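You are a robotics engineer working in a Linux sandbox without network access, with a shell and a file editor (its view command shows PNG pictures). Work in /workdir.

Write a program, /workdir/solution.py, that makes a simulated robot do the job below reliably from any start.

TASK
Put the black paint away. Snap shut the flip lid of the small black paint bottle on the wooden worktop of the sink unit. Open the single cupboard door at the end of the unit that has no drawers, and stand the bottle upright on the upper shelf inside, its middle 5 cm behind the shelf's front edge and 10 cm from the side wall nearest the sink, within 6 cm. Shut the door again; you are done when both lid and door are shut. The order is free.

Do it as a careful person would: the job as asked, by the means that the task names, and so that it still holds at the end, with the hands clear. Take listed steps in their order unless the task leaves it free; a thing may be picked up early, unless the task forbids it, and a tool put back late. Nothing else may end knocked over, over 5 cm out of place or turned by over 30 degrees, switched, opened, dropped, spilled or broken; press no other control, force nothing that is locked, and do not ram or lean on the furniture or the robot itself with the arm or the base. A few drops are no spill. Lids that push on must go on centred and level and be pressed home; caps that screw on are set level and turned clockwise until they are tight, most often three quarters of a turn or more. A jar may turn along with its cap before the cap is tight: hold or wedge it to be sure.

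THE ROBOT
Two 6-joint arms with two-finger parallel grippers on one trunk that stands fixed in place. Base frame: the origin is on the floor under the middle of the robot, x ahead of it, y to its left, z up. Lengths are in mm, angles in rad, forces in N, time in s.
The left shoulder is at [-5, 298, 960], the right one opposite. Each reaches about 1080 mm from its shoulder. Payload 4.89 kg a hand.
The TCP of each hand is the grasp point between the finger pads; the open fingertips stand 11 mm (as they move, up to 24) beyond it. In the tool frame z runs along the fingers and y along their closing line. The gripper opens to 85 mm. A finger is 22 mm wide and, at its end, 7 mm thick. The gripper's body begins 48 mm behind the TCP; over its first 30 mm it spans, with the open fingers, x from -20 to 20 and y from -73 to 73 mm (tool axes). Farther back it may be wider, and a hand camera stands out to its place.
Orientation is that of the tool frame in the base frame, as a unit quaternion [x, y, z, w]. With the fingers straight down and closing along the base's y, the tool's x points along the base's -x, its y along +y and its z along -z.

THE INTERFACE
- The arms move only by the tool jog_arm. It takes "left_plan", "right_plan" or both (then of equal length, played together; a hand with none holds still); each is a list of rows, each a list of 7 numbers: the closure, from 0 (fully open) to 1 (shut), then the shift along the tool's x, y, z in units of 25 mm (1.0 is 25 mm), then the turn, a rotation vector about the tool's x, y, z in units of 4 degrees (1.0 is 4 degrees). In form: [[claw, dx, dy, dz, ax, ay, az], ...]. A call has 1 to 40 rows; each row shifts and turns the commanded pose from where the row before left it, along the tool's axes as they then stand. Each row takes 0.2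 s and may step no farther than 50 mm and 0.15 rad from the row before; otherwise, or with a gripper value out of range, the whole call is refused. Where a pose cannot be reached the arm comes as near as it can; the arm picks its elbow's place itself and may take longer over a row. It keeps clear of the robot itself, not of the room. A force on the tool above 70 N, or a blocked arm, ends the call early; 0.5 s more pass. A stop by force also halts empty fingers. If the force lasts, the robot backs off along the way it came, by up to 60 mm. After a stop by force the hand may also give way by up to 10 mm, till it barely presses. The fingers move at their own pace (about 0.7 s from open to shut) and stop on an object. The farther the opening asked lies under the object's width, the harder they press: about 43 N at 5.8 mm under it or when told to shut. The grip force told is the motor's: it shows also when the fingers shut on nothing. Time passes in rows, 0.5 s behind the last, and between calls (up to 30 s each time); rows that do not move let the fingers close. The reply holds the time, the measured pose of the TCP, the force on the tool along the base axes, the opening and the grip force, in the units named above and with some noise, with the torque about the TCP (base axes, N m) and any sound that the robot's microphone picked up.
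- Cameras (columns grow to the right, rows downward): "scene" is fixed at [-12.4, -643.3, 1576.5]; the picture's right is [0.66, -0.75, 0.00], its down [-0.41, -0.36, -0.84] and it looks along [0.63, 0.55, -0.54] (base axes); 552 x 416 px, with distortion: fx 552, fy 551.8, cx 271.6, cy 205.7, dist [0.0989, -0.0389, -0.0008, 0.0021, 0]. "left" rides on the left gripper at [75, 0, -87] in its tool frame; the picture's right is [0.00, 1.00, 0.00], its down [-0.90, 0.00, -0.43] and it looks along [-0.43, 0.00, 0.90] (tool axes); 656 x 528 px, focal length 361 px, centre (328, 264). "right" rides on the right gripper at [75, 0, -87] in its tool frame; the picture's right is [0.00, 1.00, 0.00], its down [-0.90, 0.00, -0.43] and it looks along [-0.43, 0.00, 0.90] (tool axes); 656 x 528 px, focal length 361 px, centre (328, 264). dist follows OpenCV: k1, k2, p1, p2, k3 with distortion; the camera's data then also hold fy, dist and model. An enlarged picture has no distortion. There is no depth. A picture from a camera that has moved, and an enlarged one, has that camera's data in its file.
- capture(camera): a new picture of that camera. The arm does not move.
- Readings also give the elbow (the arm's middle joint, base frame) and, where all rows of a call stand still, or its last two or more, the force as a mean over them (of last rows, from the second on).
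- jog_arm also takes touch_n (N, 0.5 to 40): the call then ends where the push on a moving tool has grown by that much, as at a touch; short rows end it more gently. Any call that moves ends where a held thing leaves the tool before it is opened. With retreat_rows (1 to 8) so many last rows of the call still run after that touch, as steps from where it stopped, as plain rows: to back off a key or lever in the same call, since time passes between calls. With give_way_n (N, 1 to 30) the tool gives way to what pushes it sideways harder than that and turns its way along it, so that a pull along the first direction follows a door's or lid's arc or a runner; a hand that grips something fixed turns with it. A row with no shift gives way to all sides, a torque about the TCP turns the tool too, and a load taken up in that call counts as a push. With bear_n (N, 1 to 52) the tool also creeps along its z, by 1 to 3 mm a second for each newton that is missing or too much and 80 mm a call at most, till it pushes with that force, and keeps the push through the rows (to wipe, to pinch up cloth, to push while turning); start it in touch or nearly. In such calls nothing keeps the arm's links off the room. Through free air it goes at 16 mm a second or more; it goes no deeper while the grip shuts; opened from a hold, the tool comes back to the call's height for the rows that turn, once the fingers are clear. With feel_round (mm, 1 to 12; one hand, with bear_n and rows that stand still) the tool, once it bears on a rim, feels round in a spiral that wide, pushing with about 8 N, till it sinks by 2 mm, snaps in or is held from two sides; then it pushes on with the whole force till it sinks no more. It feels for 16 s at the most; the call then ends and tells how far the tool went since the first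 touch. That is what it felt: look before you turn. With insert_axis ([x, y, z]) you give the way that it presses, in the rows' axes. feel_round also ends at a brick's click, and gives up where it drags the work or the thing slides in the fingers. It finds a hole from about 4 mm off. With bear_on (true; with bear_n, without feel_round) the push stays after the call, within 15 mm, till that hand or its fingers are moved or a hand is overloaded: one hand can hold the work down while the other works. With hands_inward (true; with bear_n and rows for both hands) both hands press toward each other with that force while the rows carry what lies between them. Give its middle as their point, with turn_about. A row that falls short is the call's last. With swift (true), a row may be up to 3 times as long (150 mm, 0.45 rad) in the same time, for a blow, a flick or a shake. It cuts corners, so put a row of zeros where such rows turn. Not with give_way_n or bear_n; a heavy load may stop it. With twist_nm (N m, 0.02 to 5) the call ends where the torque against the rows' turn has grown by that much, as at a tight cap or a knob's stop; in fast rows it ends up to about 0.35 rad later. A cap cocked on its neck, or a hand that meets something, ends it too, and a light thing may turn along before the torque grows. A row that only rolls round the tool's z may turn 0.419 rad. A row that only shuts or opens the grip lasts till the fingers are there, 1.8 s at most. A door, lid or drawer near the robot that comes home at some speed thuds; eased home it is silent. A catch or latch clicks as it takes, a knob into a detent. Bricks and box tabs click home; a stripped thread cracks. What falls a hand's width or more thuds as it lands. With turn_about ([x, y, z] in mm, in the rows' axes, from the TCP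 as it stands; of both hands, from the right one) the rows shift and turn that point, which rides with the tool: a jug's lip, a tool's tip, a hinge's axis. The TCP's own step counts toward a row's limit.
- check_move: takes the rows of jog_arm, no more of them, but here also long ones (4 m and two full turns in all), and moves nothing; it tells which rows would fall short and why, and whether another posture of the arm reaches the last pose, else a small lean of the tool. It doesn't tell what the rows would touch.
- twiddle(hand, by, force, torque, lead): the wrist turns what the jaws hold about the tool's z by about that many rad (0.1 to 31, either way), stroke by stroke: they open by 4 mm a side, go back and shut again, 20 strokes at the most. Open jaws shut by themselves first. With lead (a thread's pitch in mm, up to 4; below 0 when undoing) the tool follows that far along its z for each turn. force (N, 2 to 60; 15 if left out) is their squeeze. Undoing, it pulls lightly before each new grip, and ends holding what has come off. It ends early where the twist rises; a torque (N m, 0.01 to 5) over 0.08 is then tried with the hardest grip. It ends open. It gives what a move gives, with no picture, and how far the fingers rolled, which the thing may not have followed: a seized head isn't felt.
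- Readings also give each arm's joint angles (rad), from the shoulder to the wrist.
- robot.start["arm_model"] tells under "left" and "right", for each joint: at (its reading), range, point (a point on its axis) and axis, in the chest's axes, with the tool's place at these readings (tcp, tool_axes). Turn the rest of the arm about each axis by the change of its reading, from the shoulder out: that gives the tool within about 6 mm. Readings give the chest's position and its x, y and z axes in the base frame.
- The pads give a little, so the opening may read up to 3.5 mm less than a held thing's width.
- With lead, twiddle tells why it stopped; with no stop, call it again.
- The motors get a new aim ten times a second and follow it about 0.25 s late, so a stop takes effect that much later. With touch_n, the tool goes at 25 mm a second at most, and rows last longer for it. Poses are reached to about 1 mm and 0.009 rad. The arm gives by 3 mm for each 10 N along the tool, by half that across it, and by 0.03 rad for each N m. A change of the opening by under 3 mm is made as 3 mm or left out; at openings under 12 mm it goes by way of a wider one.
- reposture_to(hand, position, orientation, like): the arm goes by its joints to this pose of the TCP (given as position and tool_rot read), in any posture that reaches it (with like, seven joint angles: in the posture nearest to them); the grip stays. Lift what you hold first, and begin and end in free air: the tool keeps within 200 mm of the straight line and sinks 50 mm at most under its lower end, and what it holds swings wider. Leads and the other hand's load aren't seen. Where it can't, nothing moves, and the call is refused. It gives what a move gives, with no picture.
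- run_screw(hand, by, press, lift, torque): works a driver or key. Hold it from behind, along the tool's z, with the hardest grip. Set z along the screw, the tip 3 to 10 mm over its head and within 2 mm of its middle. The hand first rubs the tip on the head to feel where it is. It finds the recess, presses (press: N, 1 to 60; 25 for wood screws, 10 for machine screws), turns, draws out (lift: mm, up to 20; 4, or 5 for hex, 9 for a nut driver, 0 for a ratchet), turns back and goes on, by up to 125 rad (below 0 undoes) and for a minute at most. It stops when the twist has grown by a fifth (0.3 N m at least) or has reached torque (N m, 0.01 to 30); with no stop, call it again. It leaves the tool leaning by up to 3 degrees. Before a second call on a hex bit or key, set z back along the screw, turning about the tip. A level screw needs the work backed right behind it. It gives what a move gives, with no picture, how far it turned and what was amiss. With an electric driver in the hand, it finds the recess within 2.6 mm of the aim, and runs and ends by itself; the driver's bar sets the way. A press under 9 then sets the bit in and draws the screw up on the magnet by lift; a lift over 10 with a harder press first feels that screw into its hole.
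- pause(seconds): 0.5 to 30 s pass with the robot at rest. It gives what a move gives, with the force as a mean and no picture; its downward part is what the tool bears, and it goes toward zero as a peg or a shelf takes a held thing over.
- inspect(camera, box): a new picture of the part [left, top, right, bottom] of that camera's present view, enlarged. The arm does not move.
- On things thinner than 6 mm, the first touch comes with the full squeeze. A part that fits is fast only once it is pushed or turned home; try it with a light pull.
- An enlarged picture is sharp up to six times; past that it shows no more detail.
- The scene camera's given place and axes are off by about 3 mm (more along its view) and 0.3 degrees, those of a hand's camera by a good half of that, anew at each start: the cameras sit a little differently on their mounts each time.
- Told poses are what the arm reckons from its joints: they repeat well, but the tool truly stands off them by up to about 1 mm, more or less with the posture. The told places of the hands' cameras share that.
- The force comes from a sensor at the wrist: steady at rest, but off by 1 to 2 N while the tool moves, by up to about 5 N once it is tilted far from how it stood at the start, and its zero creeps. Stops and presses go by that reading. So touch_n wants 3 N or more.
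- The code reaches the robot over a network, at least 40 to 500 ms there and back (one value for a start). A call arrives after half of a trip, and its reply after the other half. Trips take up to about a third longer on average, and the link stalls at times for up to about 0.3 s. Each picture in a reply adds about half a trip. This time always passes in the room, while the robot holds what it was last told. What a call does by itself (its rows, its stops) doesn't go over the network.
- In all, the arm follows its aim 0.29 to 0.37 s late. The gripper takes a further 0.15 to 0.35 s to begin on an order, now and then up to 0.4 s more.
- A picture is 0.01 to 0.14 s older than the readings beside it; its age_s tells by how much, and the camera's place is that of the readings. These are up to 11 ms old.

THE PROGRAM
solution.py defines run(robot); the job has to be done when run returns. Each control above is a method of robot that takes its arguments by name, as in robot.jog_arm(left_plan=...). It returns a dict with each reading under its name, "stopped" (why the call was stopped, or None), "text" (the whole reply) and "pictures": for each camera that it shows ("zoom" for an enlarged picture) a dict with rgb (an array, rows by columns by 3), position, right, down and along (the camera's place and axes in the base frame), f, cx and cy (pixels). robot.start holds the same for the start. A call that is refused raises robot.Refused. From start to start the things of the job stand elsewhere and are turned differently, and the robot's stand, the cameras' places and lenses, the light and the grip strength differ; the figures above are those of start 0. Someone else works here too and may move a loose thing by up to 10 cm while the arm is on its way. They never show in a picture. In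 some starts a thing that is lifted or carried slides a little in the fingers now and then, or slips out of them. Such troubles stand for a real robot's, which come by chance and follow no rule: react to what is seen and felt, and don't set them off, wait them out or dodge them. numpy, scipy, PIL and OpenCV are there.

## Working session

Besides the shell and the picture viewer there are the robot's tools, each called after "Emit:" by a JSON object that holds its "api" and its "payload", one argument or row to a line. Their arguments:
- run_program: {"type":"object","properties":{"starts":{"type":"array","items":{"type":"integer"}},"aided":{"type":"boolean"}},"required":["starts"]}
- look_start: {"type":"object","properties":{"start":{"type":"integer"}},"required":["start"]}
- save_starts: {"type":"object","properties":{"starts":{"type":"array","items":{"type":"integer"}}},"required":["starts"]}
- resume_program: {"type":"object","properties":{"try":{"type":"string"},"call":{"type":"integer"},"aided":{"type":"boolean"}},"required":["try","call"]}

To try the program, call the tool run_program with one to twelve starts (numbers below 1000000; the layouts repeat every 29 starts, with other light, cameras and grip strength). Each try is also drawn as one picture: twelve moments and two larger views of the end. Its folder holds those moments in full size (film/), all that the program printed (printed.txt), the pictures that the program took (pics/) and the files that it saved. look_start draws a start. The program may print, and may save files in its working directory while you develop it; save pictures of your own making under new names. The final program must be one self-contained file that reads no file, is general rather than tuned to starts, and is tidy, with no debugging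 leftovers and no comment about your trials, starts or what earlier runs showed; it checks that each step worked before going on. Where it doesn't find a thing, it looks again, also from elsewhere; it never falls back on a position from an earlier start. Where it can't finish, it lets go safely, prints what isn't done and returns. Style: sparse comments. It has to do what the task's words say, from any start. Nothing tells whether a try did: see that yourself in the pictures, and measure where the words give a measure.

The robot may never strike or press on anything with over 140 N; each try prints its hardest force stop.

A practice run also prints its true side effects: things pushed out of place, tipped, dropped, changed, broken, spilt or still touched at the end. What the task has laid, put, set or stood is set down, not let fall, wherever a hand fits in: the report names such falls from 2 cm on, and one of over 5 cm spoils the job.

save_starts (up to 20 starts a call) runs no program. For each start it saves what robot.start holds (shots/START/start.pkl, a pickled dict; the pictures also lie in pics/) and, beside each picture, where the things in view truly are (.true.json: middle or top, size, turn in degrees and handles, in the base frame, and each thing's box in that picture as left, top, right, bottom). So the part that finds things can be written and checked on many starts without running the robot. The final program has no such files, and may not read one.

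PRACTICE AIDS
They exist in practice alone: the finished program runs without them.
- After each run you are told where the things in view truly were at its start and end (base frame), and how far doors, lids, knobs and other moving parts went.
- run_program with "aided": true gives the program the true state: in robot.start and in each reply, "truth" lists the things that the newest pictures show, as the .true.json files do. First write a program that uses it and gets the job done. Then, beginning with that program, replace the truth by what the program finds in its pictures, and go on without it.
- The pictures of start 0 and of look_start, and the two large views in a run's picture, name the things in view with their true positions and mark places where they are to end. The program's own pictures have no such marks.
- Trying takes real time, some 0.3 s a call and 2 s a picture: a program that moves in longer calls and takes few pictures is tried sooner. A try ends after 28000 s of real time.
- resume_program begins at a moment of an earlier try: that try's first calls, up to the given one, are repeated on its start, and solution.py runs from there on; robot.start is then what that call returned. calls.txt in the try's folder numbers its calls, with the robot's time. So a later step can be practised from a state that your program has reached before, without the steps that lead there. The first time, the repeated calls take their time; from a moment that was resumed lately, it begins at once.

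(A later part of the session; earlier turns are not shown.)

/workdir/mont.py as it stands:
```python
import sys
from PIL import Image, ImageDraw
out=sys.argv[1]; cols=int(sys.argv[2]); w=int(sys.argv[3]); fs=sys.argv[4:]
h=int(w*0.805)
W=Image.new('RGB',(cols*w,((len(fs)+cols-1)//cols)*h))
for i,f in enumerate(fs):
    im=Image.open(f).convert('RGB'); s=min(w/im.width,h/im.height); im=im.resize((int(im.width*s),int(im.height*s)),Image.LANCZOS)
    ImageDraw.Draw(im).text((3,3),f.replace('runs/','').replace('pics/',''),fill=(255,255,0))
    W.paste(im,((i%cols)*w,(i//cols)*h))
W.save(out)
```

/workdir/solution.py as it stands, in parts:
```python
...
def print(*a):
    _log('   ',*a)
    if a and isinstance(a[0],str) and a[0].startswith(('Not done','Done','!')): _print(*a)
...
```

```bash
cd /workdir && grep -v shelve /tmp/rh.txt | cut -c1-120
```

```text
253
018_start87/024 face_hinge held 52 lean 0 (tool -14) f 1 s 0.4 sc 0.88 [([63.0, 4.0], 0.69)] 1.2
018_start87/029 face_hinge held 52 lean 0 (tool -15) f 2 s -0.4 sc 1.02 [([64.0, -6.0], 0.77)] 1.3
018_start87/038 shut_lid held 52 lean 0 (tool -15) f 2 s -0.8 sc 1.00 [([62.0, -7.0], 0.77)] 1.3
018_start88/021 face_hinge held 52 lean 1 (tool -14) f 0 s -2.2 sc 0.87 [([56.0, -4.0], 0.68)] 1.3
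018_start88/026 face_hinge held 54 lean 1 (tool -14) f 2 s -2.2 sc 0.98 [([64.0, -6.0], 0.77)] 1.4
018_start88/033 shut_lid held 54 lean 1 (tool -14) f 2 s -2.2 sc 1.01 [([51.0, -26.0], 0.78)] 1.3
018_start89/020 face_hinge held 52 lean -0 (tool -15) f -0 s -1.1 sc 0.64 [([62.0, -4.0], 0.56)] 1.4
018_start89/025 face_hinge held 53 lean 1 (tool -14) f 0 s -0.8 sc 1.04 [([61.0, -8.0], 0.82)] 1.4
018_start89/032 shut_lid held 53 lean 1 (tool -14) f 0 s -0.8 sc 1.04 [([63.0, -7.0], 0.81)] 1.3
018_start90/020 face_hinge held 53 lean 1 (tool -14) f 0 s -0.4 sc 0.83 [([60.0, -12.0], 0.7)] 1.3
018_start90/025 face_hinge held 52 lean 1 (tool -14) f 0 s -0.8 sc 1.00 [([64.0, 4.0], 0.79)] 1.3
018_start90/033 shut_lid held 52 lean 1 (tool -14) f 0 s -0.4 sc 1.00 [([76.0, 13.0], 0.76)] 1.3
018_start91/024 face_hinge held 51 lean 0 (tool -15) f -2 s -0.8 sc 0.95 [([66.0, 4.0], 0.75)] 1.3
018_start91/031 face_hinge held 46 lean 36 (tool 21) f 14 s 2.6 sc 0.68 [([46.0, 30.0], 0.61)] 1.4
018_start91/037 face_hinge held 50 lean 1 (tool -14) f -0 s 0.0 sc 0.99 [([58.0, -8.0], 0.81)] 1.3
018_start91/042 face_hinge held 50 lean -0 (tool -15) f 0 s -0.4 sc 1.01 [([58.0, -8.0], 0.81)] 1.4
018_start91/051 shut_lid held 50 lean 1 (tool -14) f 0 s -0.4 sc 1.00 [([58.0, -8.0], 0.79)] 1.3
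018_start92/021 face_hinge held 54 lean 3 (tool -12) f 1 s -1.1 sc 0.71 [([54.0, -20.0], 0.64)] 1.4
018_start92/026 face_hinge held 56 lean 1 (tool -14) f 4 s -0.8 sc 0.96 [([68.0, 2.0], 0.81)] 1.4
018_start92/033 shut_lid held 54 lean 0 (tool -15) f 3 s -0.8 sc 0.98 [([67.0, -5.0], 0.81)] 1.4
018_start93/020 face_hinge held 52 lean 2 (tool -14) f 4 s 3.0 sc 0.88 [([70.0, 0.0], 0.79)] 1.3
018_start93/027 face_hinge held 52 lean 4 (tool -11) f -2 s 3.0 sc 0.67 [([79.0, 15.0], 0.55)] 1.4
018_start93/033 face_hinge held 54 lean 1 (tool -14) f -2 s 1.9 sc 1.03 [([60.0, -5.0], 0.8)] 1.4
018_start93/040 shut_lid held 54 lean 1 (tool -14) f -2 s 1.9 sc 1.02 [([60.0, -9.0], 0.83)] 1.4
018_start94/021 face_hinge held 52 lean -0 (tool -15) f -2 s 1.5 sc 0.97 [([65.0, 4.0], 0.78)] 1.3
018_start94/027 face_hinge held 52 lean 0 (tool -15) f -2 s 0.8 sc 0.97 [([58.0, -10.0], 0.79)] 1.3
018_start94/036 shut_lid held 52 lean 1 (tool -14) f -2 s 1.5 sc 0.97 [([48.0, -26.0], 0.8)] 1.3
018_start95/021 face_hinge held 54 lean 0 (tool -15) f 1 s 0.4 sc 0.92 [([62.0, -8.0], 0.78)] 1.4
018_start95/028 face_hinge held 54 lean 41 (tool 26) f 17 s 3.0 sc 0.62 [([42.0, 26.0], 0.56)] 1.3
018_start95/034 face_hinge held 54 lean 1 (tool -14) f 2 s 0.4 sc 0.99 [([52.0, -24.0], 0.79)] 1.4
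018_start95/039 face_hinge held 52 lean -0 (tool -15) f 0 s 0.0 sc 0.95 [([64.0, 1.0], 0.75)] 1.3
018_start95/048 shut_lid held 53 lean 1 (tool -14) f 0 s 0.0 sc 0.95 [([74.0, 11.0], 0.74)] 1.3
018_start96/019 face_hinge held 54 lean 0 (tool -14) f 3 s -1.1 sc 1.05 [([64.0, 4.0], 0.77)] 1.4
018_start96/027 shut_lid held 54 lean 1 (tool -14) f 4 s -1.1 sc 1.06 [([65.0, -5.0], 0.81)] 1.3
018_start97/021 face_hinge held 53 lean 0 (tool -15) f 4 s -1.1 sc 0.87 [([68.0, -4.0], 0.69)] 1.3
018_start97/028 face_hinge held 54 lean 1 (tool -14) f 1 s -0.8 sc 0.85 [([68.0, 4.0], 0.64)] 1.4
018_start97/033 face_hinge held 56 lean 0 (tool -14) f -1 s -0.8 sc 1.00 [([66.0, 1.0], 0.75)] 1.4
018_start97/040 shut_lid held 56 lean 1 (tool -14) f -1 s -0.8 sc 1.03 [([82.0, 16.0], 0.76)] 1.3
018_start98/021 face_hinge held 52 lean 2 (tool -14) f -2 s -1.9 sc 0.92 [([68.0, -4.0], 0.8)] 1.4
018_start98/026 face_hinge held 52 lean 1 (tool -14) f 0 s -1.1 sc 1.05 [([64.0, -6.0], 0.8)] 1.4
018_start98/034 shut_lid held 52 lean 1 (tool -14) f 0 s -1.1 sc 1.01 [([70.0, 4.0], 0.77)] 1.3
019_start290004/023 face_hinge held 52 lean -0 (tool -15) f 0 s 0.0 sc 0.89 [([63.0, -1.0], 0.76)] 1.4
019_start290004/030 face_hinge held 48 lean 35 (tool 20) f 14 s 3.4 sc 0.66 [([50.0, -15.0], 0.6)] 1.3
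019_start290004/036 face_hinge held 52 lean 1 (tool -14) f -3 s -0.8 sc 0.97 [([62.0, -7.0], 0.77)] 1.4
019_start290004/041 face_hinge held 52 lean 0 (tool -15) f -4 s -0.4 sc 0.97 [([60.0, -10.0], 0.79)] 1.4
019_start290004/050 shut_lid held 53 lean 1 (tool -14) f -4 s -0.4 sc 0.96 [([62.0, -8.0], 0.77)] 1.4
019_start290008/021 face_hinge held 50 lean -0 (tool -15) f 1 s 0.8 sc 0.93 [([58.0, -8.0], 0.79)] 1.4
019_start290008/028 face_hinge held 43 lean 35 (tool 20) f 14 s 1.1 sc 0.70 [([36.0, 33.0], 0.6)] 1.5
019_start290008/034 face_hinge held 50 lean -0 (tool -15) f 1 s 1.1 sc 0.99 [([56.0, -9.0], 0.84)] 1.4
019_start290008/039 face_hinge held 50 lean -0 (tool -16) f 0 s 0.8 sc 0.96 [([56.0, -11.0], 0.84)] 1.3
019_start290008/048 shut_lid held 57 lean 6 (tool -10) f 3 s 0.8 sc 0.84 [([48.0, -16.0], 0.77)] 1.3
019_start290008/055 shut_lid held 51 lean 0 (tool -15) f 1 s 0.8 sc 0.84 [([56.0, -6.0], 0.79)] 1.5
019_start290008/063 shut_lid held 52 lean 2 (tool -14) f 1 s 0.8 sc 0.94 [([66.0, 3.0], 0.78)] 1.5
019_start2912/021 face_hinge held 51 lean 0 (tool -14) f -2 s 0.4 sc 0.87 [([66.0, 6.0], 0.71)] 1.5
019_start2912/026 face_hinge held 52 lean 0 (tool -15) f -2 s -0.4 sc 1.04 [([58.0, -10.0], 0.81)] 1.5
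019_start2912/034 shut_lid held 52 lean 1 (tool -14) f -2 s -0.4 sc 0.98 [([62.0, -7.0], 0.78)] 1.3
019_start2913/021 face_hinge held 52 lean 2 (tool -14) f -3 s -1.5 sc 0.70 [([60.0, -2.0], 0.6)] 1.4
019_start2913/026 face_hinge held 51 lean 2 (tool -14) f -2 s -1.9 sc 0.98 [([64.0, 1.0], 0.83)] 1.4
019_start2913/035 shut_lid held 51 lean 0 (tool -15) f -1 s -1.9 sc 0.99 [([70.0, 4.0], 0.8)] 1.4
019_start2914/021 face_hinge held 52 lean 2 (tool -13) f 2 s 2.2 sc 0.92 [([66.0, 2.0], 0.75)] 1.3
019_start2914/026 face_hinge held 54 lean 1 (tool -14) f 2 s 2.2 sc 1.04 [([62.0, -3.0], 0.83)] 1.3
019_start2914/033 shut_lid held 54 lean 1 (tool -14) f 3 s 2.2 sc 1.04 [([73.0, 7.0], 0.8)] 1.4
019_start2915/021 face_hinge held 53 lean 1 (tool -14) f 1 s -0.4 sc 1.06 [([62.0, -8.0], 0.83)] 1.4
019_start2915/028 face_hinge held 52 lean 1 (tool -14) f 0 s -0.4 sc 1.03 [([60.0, -10.0], 0.83)] 1.5
019_start2915/034 face_hinge held 54 lean 1 (tool -14) f 0 s -0.8 sc 1.00 [([60.0, -10.0], 0.82)] 1.4
019_start2915/043 shut_lid held 54 lean 1 (tool -14) f 1 s -1.1 sc 0.98 [([63.0, -7.0], 0.79)] 1.3
019_start2916/024 face_hinge held 54 lean 1 (tool -14) f 4 s -1.1 sc 0.99 [([68.0, -4.0], 0.77)] 1.4
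019_start2916/031 shut_lid held 54 lean 1 (tool -14) f 4 s -1.1 sc 0.98 [([60.0, -10.0], 0.8)] 1.4
019_start2917/023 face_hinge held 52 lean 1 (tool -14) f 2 s 0.0 sc 0.68 [([58.0, -4.0], 0.59)] 1.3
019_start2917/030 face_hinge held 52 lean 0 (tool -15) f -3 s 0.4 sc 0.94 [([66.0, -5.0], 0.79)] 1.3
019_start2917/036 face_hinge held 54 lean 1 (tool -14) f -3 s 0.4 sc 1.00 [([64.0, -1.0], 0.79)] 1.4
019_start2917/045 shut_lid held 54 lean 1 (tool -14) f -2 s 0.0 sc 1.01 [([50.0, -26.0], 0.81)] 1.4
019_start2918/024 face_hinge held 52 lean -0 (tool -15) f 0 s 0.8 sc 1.04 [([64.0, -7.0], 0.77)] 1.3
019_start2918/031 face_hinge held 52 lean -0 (tool -15) f 1 s 0.8 sc 1.01 [([58.0, -5.0], 0.8)] 1.6
019_start2918/039 shut_lid held 52 lean -0 (tool -15) f 2 s 0.8 sc 0.99 [([49.0, -26.0], 0.82)] 1.4
019_start2919/022 face_hinge held 48 lean 38 (tool 22) f 10 s -0.8 sc 0.69 [([40.0, 38.0], 0.61)] 1.4
019_start2919/029 face_hinge held 54 lean 0 (tool -15) f 2 s -1.1 sc 0.98 [([67.0, -5.0], 0.82)] 1.3
019_start2919/034 face_hinge held 54 lean 0 (tool -15) f 0 s -0.8 sc 0.99 [([64.0, -4.0], 0.83)] 1.3
019_start2919/041 shut_lid held 54 lean 0 (tool -15) f 0 s -0.4 sc 1.05 [([52.0, -27.0], 0.82)] 1.4
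019_start580011/023 face_hinge held 52 lean -0 (tool -15) f -2 s -0.4 sc 1.00 [([68.0, 4.0], 0.78)] 1.3
019_start580011/028 face_hinge held 52 lean 0 (tool -15) f -3 s -0.8 sc 1.04 [([62.0, -8.0], 0.8)] 1.4
019_start580011/035 shut_lid held 52 lean 0 (tool -15) f -2 s -0.8 sc 1.02 [([59.0, -10.0], 0.84)] 1.5
019_start870003/021 face_hinge held 52 lean 0 (tool -15) f 1 s 0.0 sc 0.86 [([59.0, -5.0], 0.71)] 1.4
019_start870003/025 face_hinge held 54 lean 1 (tool -14) f 0 s -0.4 sc 1.01 [([60.0, -4.0], 0.8)] 1.4
019_start870003/034 shut_lid held 54 lean 1 (tool -14) f 0 s -0.4 sc 1.00 [([64.0, -6.0], 0.76)] 1.4
```

```bash
cd /workdir && cat runs/019_start290008/printed.txt; sed -n 28,48p runs/019_start290008/calls.txt; for r in runs/018_* runs/019_*; do grep fold_lid $r/log.txt | grep click | cut -c1-130; done; python mont.py /tmp/m.png 3 656 runs/019_start290008/pics/039*.png runs/019_start290008/pics/048*.png runs/019_start290008/pics/063*.png
```

```text
Done: lid shut, bottle on the shelf, door shut.
28 50.3 s jog_arm
29 51.8 s jog_arm
30 54.1 s jog_arm
31 54.4 s capture
32 60.5 s jog_arm
33 62.5 s jog_arm
34 66.6 s jog_arm
35 70.5 s jog_arm
36 73.3 s jog_arm
37 73.6 s capture
38 76.4 s jog_arm
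39 80.5 s jog_arm
40 84.6 s jog_arm
41 87.4 s jog_arm
42 87.7 s capture
43 90.5 s jog_arm
44 91.5 s jog_arm
45 95.7 s jog_arm
46 99.6 s jog_arm
47 101.5 s jog_arm
48 101.8 s capture
#27 fold_lid shut_lid l 56.7 [724.9, -231.3, 1030.3] F [0.6, -0.9, 27.0] w 0.0 22.5 heard: click 
#24 fold_lid shut_lid l 45.3 [724.6, -241.0, 1030.5] F [1.3, -1.5, 27.0] w 0.0 25.8 heard: click 
#24 fold_lid shut_lid l 42.2 [803.5, -155.7, 1031.4] F [-0.4, 0.0, 29.0] w 0.0 30.8 heard: click 
#25 fold_lid shut_lid l 42.1 [775.4, -170.4, 1031.2] F [1.0, 0.6, 29.6] w 0.0 18.7 heard: click 
#37 fold_lid shut_lid l 69.2 [761.2, -95.1, 1029.8] F [1.0, -1.9, 29.0] w 0.0 29.4 heard: click 
#24 fold_lid shut_lid l 46.2 [742.3, -66.4, 1030.6] F [4.3, -0.8, 29.1] w 0.0 28.2 heard: click 
#29 fold_lid shut_lid l 55.4 [795.6, -96.6, 1030.2] F [1.8, -0.5, 28.4] w 0.0 19.3 heard: click 
#26 fold_lid shut_lid l 51.7 [761.5, -169.2, 1029.3] F [8.4, -8.2, 24.9] w 0.0 26.6 heard: click 
#35 fold_lid shut_lid l 69.8 [746.5, -161.1, 1032.0] F [1.6, -0.8, 29.6] w 0.0 13.5 heard: click 
#21 fold_lid shut_lid l 33.6 [803.0, -148.8, 1031.7] F [-0.5, -0.3, 29.5] w 0.0 33.0 heard: click 
#29 fold_lid shut_lid l 61.1 [761.5, -215.8, 1029.4] F [4.4, -5.6, 27.4] w 0.0 23.4 heard: click 
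#26 fold_lid shut_lid l 41.2 [884.8, -181.1, 1029.9] F [3.3, -4.2, 26.8] w 0.0 16.4 heard: click 
#37 fold_lid shut_lid l 69.8 [755.9, -95.6, 1031.4] F [-0.2, -4.4, 31.8] w 0.0 20.4 heard: click 
#46 fold_lid shut_lid l 99.6 [750.3, -161.2, 1029.6] F [1.6, -3.3, 25.3] w 0.0 25.5 heard: click 
#26 fold_lid shut_lid l 43.2 [754.1, -189.2, 1032.0] F [1.4, -1.6, 30.7] w 0.0 20.6 heard: click 
#25 fold_lid shut_lid l 46.9 [793.0, -126.8, 1031.1] F [-0.2, 0.1, 29.2] w 0.0 22.7 heard: click 
#25 fold_lid shut_lid l 40.3 [747.0, -135.0, 1031.0] F [-1.6, 0.5, 31.4] w 0.0 28.9 heard: click 
#31 fold_lid shut_lid l 62.5 [806.0, -67.4, 1032.0] F [5.7, -3.2, 31.2] w 0.0 15.9 heard: click 
#22 fold_lid shut_lid l 42.0 [705.4, -267.8, 1029.7] F [6.9, -7.9, 27.6] w 0.0 30.8 heard: click 
#32 fold_lid shut_lid l 68.7 [757.1, -83.9, 1029.8] F [-0.9, -0.8, 27.7] w 0.0 26.4 heard: click 
#28 fold_lid shut_lid l 53.8 [761.0, -159.0, 1031.0] F [-0.4, 1.3, 29.9] w 0.0 19.4 heard: click 
#30 fold_lid shut_lid l 53.9 [720.4, -143.2, 1031.1] F [-0.6, 1.0, 29.2] w 0.0 31.0 heard: click 
#26 fold_lid shut_lid l 47.2 [887.6, -183.0, 1028.0] F [8.5, -6.0, 24.9] w 0.0 32.8 heard: click 
#26 fold_lid shut_lid l 41.3 [775.4, -170.8, 1032.1] F [-1.5, 1.5, 29.2] w 0.0 29.6 heard: click 
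```

View /tmp/m.png

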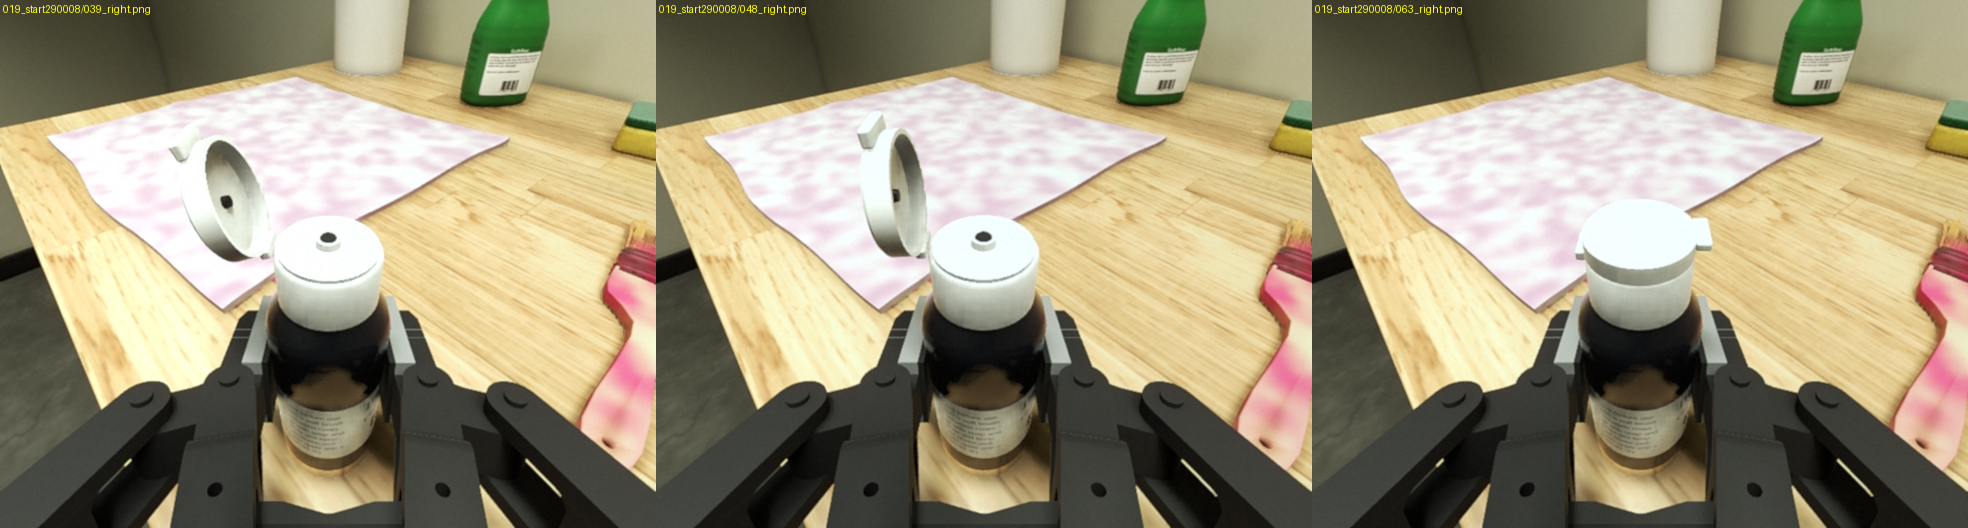

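```bash
cd /workdir && cp solution.py /tmp/solution_keep.py && cat > exp2.py <<'E'

def run(robot):
    np.set_printoptions(precision=1,suppress=True,linewidth=200)
    r=robot.jog_arm(left_plan=[[1.,0,0,0,0,0,0]])
    rot=Rotation.from_quat(r['left_tool_rot']).as_matrix()
    print(r['left_position'],rot[:,2],rot[:,1])
    d=rot.T@(-Z)/25
    for i in range(30):
        r=robot.jog_arm(left_plan=[[1.,*map(float,d*1.0),0,0,0],[1.,0,0,0,0,0,0],[1.,0,0,0,0,0,0]])
        print(i,r['left_position'],r['left_contact_force'],r['right_contact_force'],r['stopped'],'click' in r['text'])
        if 'click' in r['text'] or r['stopped']: break
    print(r['text'])
    robot.capture(camera='right')
E
cat prog.py exp2.py > solution.py
```

```text
(no output)
```

Emit:
{"api": "resume_program", "payload": {
  "try": "019_start290008",
  "call": 34
}}

```text
start 290008: the program ran to its end; ended at 106 s after 27 calls; force stops 0; side effects: black bottle is still touched; black bottle/cap/flip is still touched; picture: runs/020_start290008/film.png
truly, at the start (base frame, mm): black paint flip lid middle [754.0, -171.0, 1016.0], turned to 110.0 degrees (shut 0.0, open 165.0); wash-up unit cupboard door middle [727.0, 58.0, 510.0], turned to 0.0 degrees (shut 0.0, open 94.0); black paint bottle middle [741.0, -154.0, 956.0], turned -145.0 degrees; black paint bottle's cap middle [741.0, -154.0, 999.0], turned -145.0 degrees
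truly, at the end (base frame, mm): black paint flip lid middle [744.0, -153.0, 1008.0], turned to -0.0 degrees (shut 0.0, open 165.0); wash-up unit cupboard door middle [727.0, 58.0, 510.0], turned to 0.0 degrees (shut 0.0, open 94.0); black paint bottle middle [744.0, -153.0, 956.0], turned 47.0 degrees; black paint bottle's cap middle [744.0, -153.0, 999.0], turned 47.0 degrees; used two-inch brush middle [897.0, -220.0, 915.0], turned 5.0 degrees; rag middle [889.0, 101.0, 913.0], its own corners [[1066.0, -56.0, 914.0], [1045.0, 267.0, 913.0], [723.0, 253.0, 914.0], [743.0, -70.0, 913.0]], 100% lying open; sponge middle [1160.0, -170.0, 926.0]
truly, parts that move: black paint flip lid turns from 0 (shut) to 165 (open) degrees: 110 at the start, -0 to 110 on the way, -0 at the end; wash-up unit cupboard door turns from 0 (shut) to 94 (open) degrees: 0 at the start, 0 to 0 on the way, 0 at the end
.7, 1037.7] [-0.7, -0.7, 0.8] [1.1, -1.0, 0.6] None False
4 [750.6, -159.8, 1036.9] [-1.2, -0.7, 0.8] [1.1, -1.0, 0.5] None False
5 [750.6, -159.8, 1036.9] [-1.0, -0.7, 1.0] [1.2, -1.2, 0.8] None False
6 [750.6, -159.8, 1036.4] [-0.9, -0.9, 2.7] [1.0, -1.0, 0.3] None False
7 [750.7, -160.0, 1035.5] [-0.2, -1.0, 3.3] [0.8, -0.5, 0.6] None False
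8 [750.7, -160.0, 1035.2] [-0.3, -1.2, 4.6] [0.8, -0.5, 0.7] None False
9 [750.6, -159.9, 1035.1] [-0.4, -1.3, 6.1] [0.6, -0.5, 0.7] None False
10 [750.6, -159.9, 1035.1] [-0.4, -1.4, 6.7] [0.6, -0.4, 0.8] None False
11 [750.6, -159.9, 1034.7] [0.3, -1.2, 8.5] [0.6, -0.6, 0.6] None False
12 [750.8, -159.7, 1034.3] [0.3, -1.4, 9.7] [0.8, -0.7, 0.8] None False
13 [750.8, -159.7, 1034.0] [0.5, -1.6, 11.4] [0.1, -1.2, 0.6] None False
14 [750.8, -159.7, 1034.0] [-0.1, -1.1, 11.6] [1.0, 0.1, 0.7] None False
15 [750.7, -159.9, 1033.7] [0.1, -1.1, 12.9] [0.9, -0.2, 0.7] None False
16 [750.7, -160.0, 1033.5] [-0.2, -1.4, 14.0] [1.1, -0.3, 0.8] None False
17 [750.7, -160.0, 1033.2] [-0.3, -1.3, 15.3] [0.7, -0.7, 0.7] None False
18 [750.8, -160.0, 1033.2] [-0.3, -1.1, 15.6] [0.9, -0.9, 0.8] None False
19 [750.8, -160.0, 1033.0] [-0.7, -0.9, 16.9] [1.0, -1.0, 0.9] None False
20 [750.9, -160.1, 1032.8] [-0.8, -0.9, 18.4] [1.2, -1.0, 0.8] None False
21 [750.9, -160.3, 1032.5] [-0.8, -1.0, 19.8] [1.3, -1.0, 0.7] None False
22 [750.9, -160.3, 1032.5] [-0.7, -1.0, 20.1] [1.3, -0.9, 0.5] None False
23 [750.9, -160.3, 1032.2] [-0.5, -0.6, 21.2] [1.2, -1.0, 0.7] None False
24 [751.0, -160.2, 1029.8] [-0.2, -1.8, 19.9] [1.4, 0.2, 0.6] None True
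clock: 105.6
left_position: [751.0, -160.2, 1029.8]
left_tool_rot: [0.902, 0.392, 0.074, 0.165]
left_contact_force: [-0.2, -1.8, 19.9]
left_mean force: [-0.03, -1.68, 19.94]
left_ft_torque: [0.02, -0.26, 0.12]
left_gripper_width: 0.0
left_gripper_force: 25.7
left_joint angles: [0.529, 0.855, 0.0, 0.763, 1.972, 1.496, -1.778]
left_elbow: [332.9, 252.2, 1238.9]
right_position: [744.2, -154.4, 961.6]
right_tool_rot: [0.724, 0.329, 0.553, -0.249]
right_contact_force: [1.4, 0.2, 0.6]
right_mean force: [0.87, -0.65, 0.69]
right_ft_torque: [-0.01, -0.04, 0.25]
right_gripper_width: 32.4
right_gripper_force: 11.9
right_joint angles: [-0.084, 0.565, 0.0, 1.548, 0.108, -0.684, -0.347]
right_elbow: [287.1, -432.0, 1318.9]
left joints allow a turn about the tool's z of: [1.222, -4.712]
chest position: [-0.5, 0.3, 960.0]
chest axes: [[1.0, 0.0, 0.0004], [0.0, 1.0, -0.0001], [-0.0004, 0.0001, 1.0]]
heard: click
```

```bash
cd /workdir && tail -14 solution.py && ls runs | tail -3
```

```text
        print(f"Not done: {', '.join(sorted(job.undone))} ({trouble}).")

def run(robot):
    np.set_printoptions(precision=1,suppress=True,linewidth=200)
    r=robot.jog_arm(left_plan=[[1.,0,0,0,0,0,0]])
    rot=Rotation.from_quat(r['left_tool_rot']).as_matrix()
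    print(r['left_position'],rot[:,2],rot[:,1])
    d=rot.T@(-Z)/25
    for i in range(30):
        r=robot.jog_arm(left_plan=[[1.,*map(float,d*1.0),0,0,0],[1.,0,0,0,0,0,0],[1.,0,0,0,0,0,0]])
        print(i,r['left_position'],r['left_contact_force'],r['right_contact_force'],r['stopped'],'click' in r['text'])
        if 'click' in r['text'] or r['stopped']: break
    print(r['text'])
    robot.capture(camera='right')
019_start580011
019_start870003
020_start290008
```

Emit:
{"api": "resume_program", "payload": {
  "try": "019_start290008",
  "call": 35
}}

```text
start 290008: the program ran to its end; ended at 74 s after 3 calls; force stops 0; side effects: black bottle is still touched; black bottle/cap/flip is still touched; picture: runs/021_start290008/film.png
truly, at the start (base frame, mm): black paint flip lid middle [754.0, -171.0, 1016.0], turned to 110.0 degrees (shut 0.0, open 165.0); wash-up unit cupboard door middle [727.0, 58.0, 510.0], turned to 0.0 degrees (shut 0.0, open 94.0); black paint bottle middle [741.0, -154.0, 956.0], turned -145.0 degrees; black paint bottle's cap middle [741.0, -154.0, 999.0], turned -145.0 degrees
truly, at the end (base frame, mm): black paint flip lid middle [743.0, -152.0, 1007.0], turned to -0.0 degrees (shut 0.0, open 165.0); wash-up unit cupboard door middle [727.0, 58.0, 510.0], turned to 0.0 degrees (shut 0.0, open 94.0); black paint bottle middle [743.0, -151.0, 956.0], turned 47.0 degrees; black paint bottle's cap middle [743.0, -151.0, 999.0], turned 47.0 degrees; used two-inch brush middle [897.0, -220.0, 915.0], turned 5.0 degrees; rag middle [889.0, 101.0, 913.0], its own corners [[1066.0, -56.0, 914.0], [1045.0, 267.0, 913.0], [723.0, 253.0, 914.0], [743.0, -70.0, 913.0]], 100% lying open; sponge middle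 [1160.0, -170.0, 926.0]
truly, parts that move: black paint flip lid turns from 0 (shut) to 165 (open) degrees: 110 at the start, -0 to 110 on the way, -0 at the end; wash-up unit cupboard door turns from 0 (shut) to 94 (open) degrees: 0 at the start, 0 to 0 on the way, 0 at the end
[751.4, -160.8, 1030.6] [ 0.3 -0.2 -0.9] [ 0.7 -0.6  0.4]
0 [751.8, -161.2, 1028.5] [7.2, -6.8, 26.9] [-1.3, 3.6, 0.9] None True
clock: 73.2
left_position: [751.8, -161.2, 1028.5]
left_tool_rot: [0.901, 0.392, 0.076, 0.168]
left_contact_force: [7.2, -6.8, 26.9]
left_mean force: [7.16, -6.95, 27.33]
left_ft_torque: [0.0, -0.25, 0.1]
left_gripper_width: 0.0
left_gripper_force: 25.5
left_joint angles: [0.529, 0.853, 0.0, 0.771, 1.99, 1.496, -1.778]
left_elbow: [333.0, 252.0, 1239.0]
right_position: [743.1, -153.3, 961.5]
right_tool_rot: [0.724, 0.329, 0.552, -0.251]
right_contact_force: [-1.3, 3.6, 0.9]
right_mean force: [-2.25, 2.57, 0.78]
right_ft_torque: [-0.12, -0.02, 0.31]
right_gripper_width: 32.4
right_gripper_force: 12.5
right_joint angles: [-0.082, 0.565, 0.0, 1.55, 0.108, -0.682, -0.346]
right_elbow: [287.0, -431.9, 1318.9]
left joints allow a turn about the tool's z of: [1.222, -4.712]
chest position: [-0.6, 0.2, 960.0]
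chest axes: [[1.0, 0.0, 0.0005], [0.0, 1.0, 0.0], [-0.0005, 0.0, 1.0]]
heard: click
```

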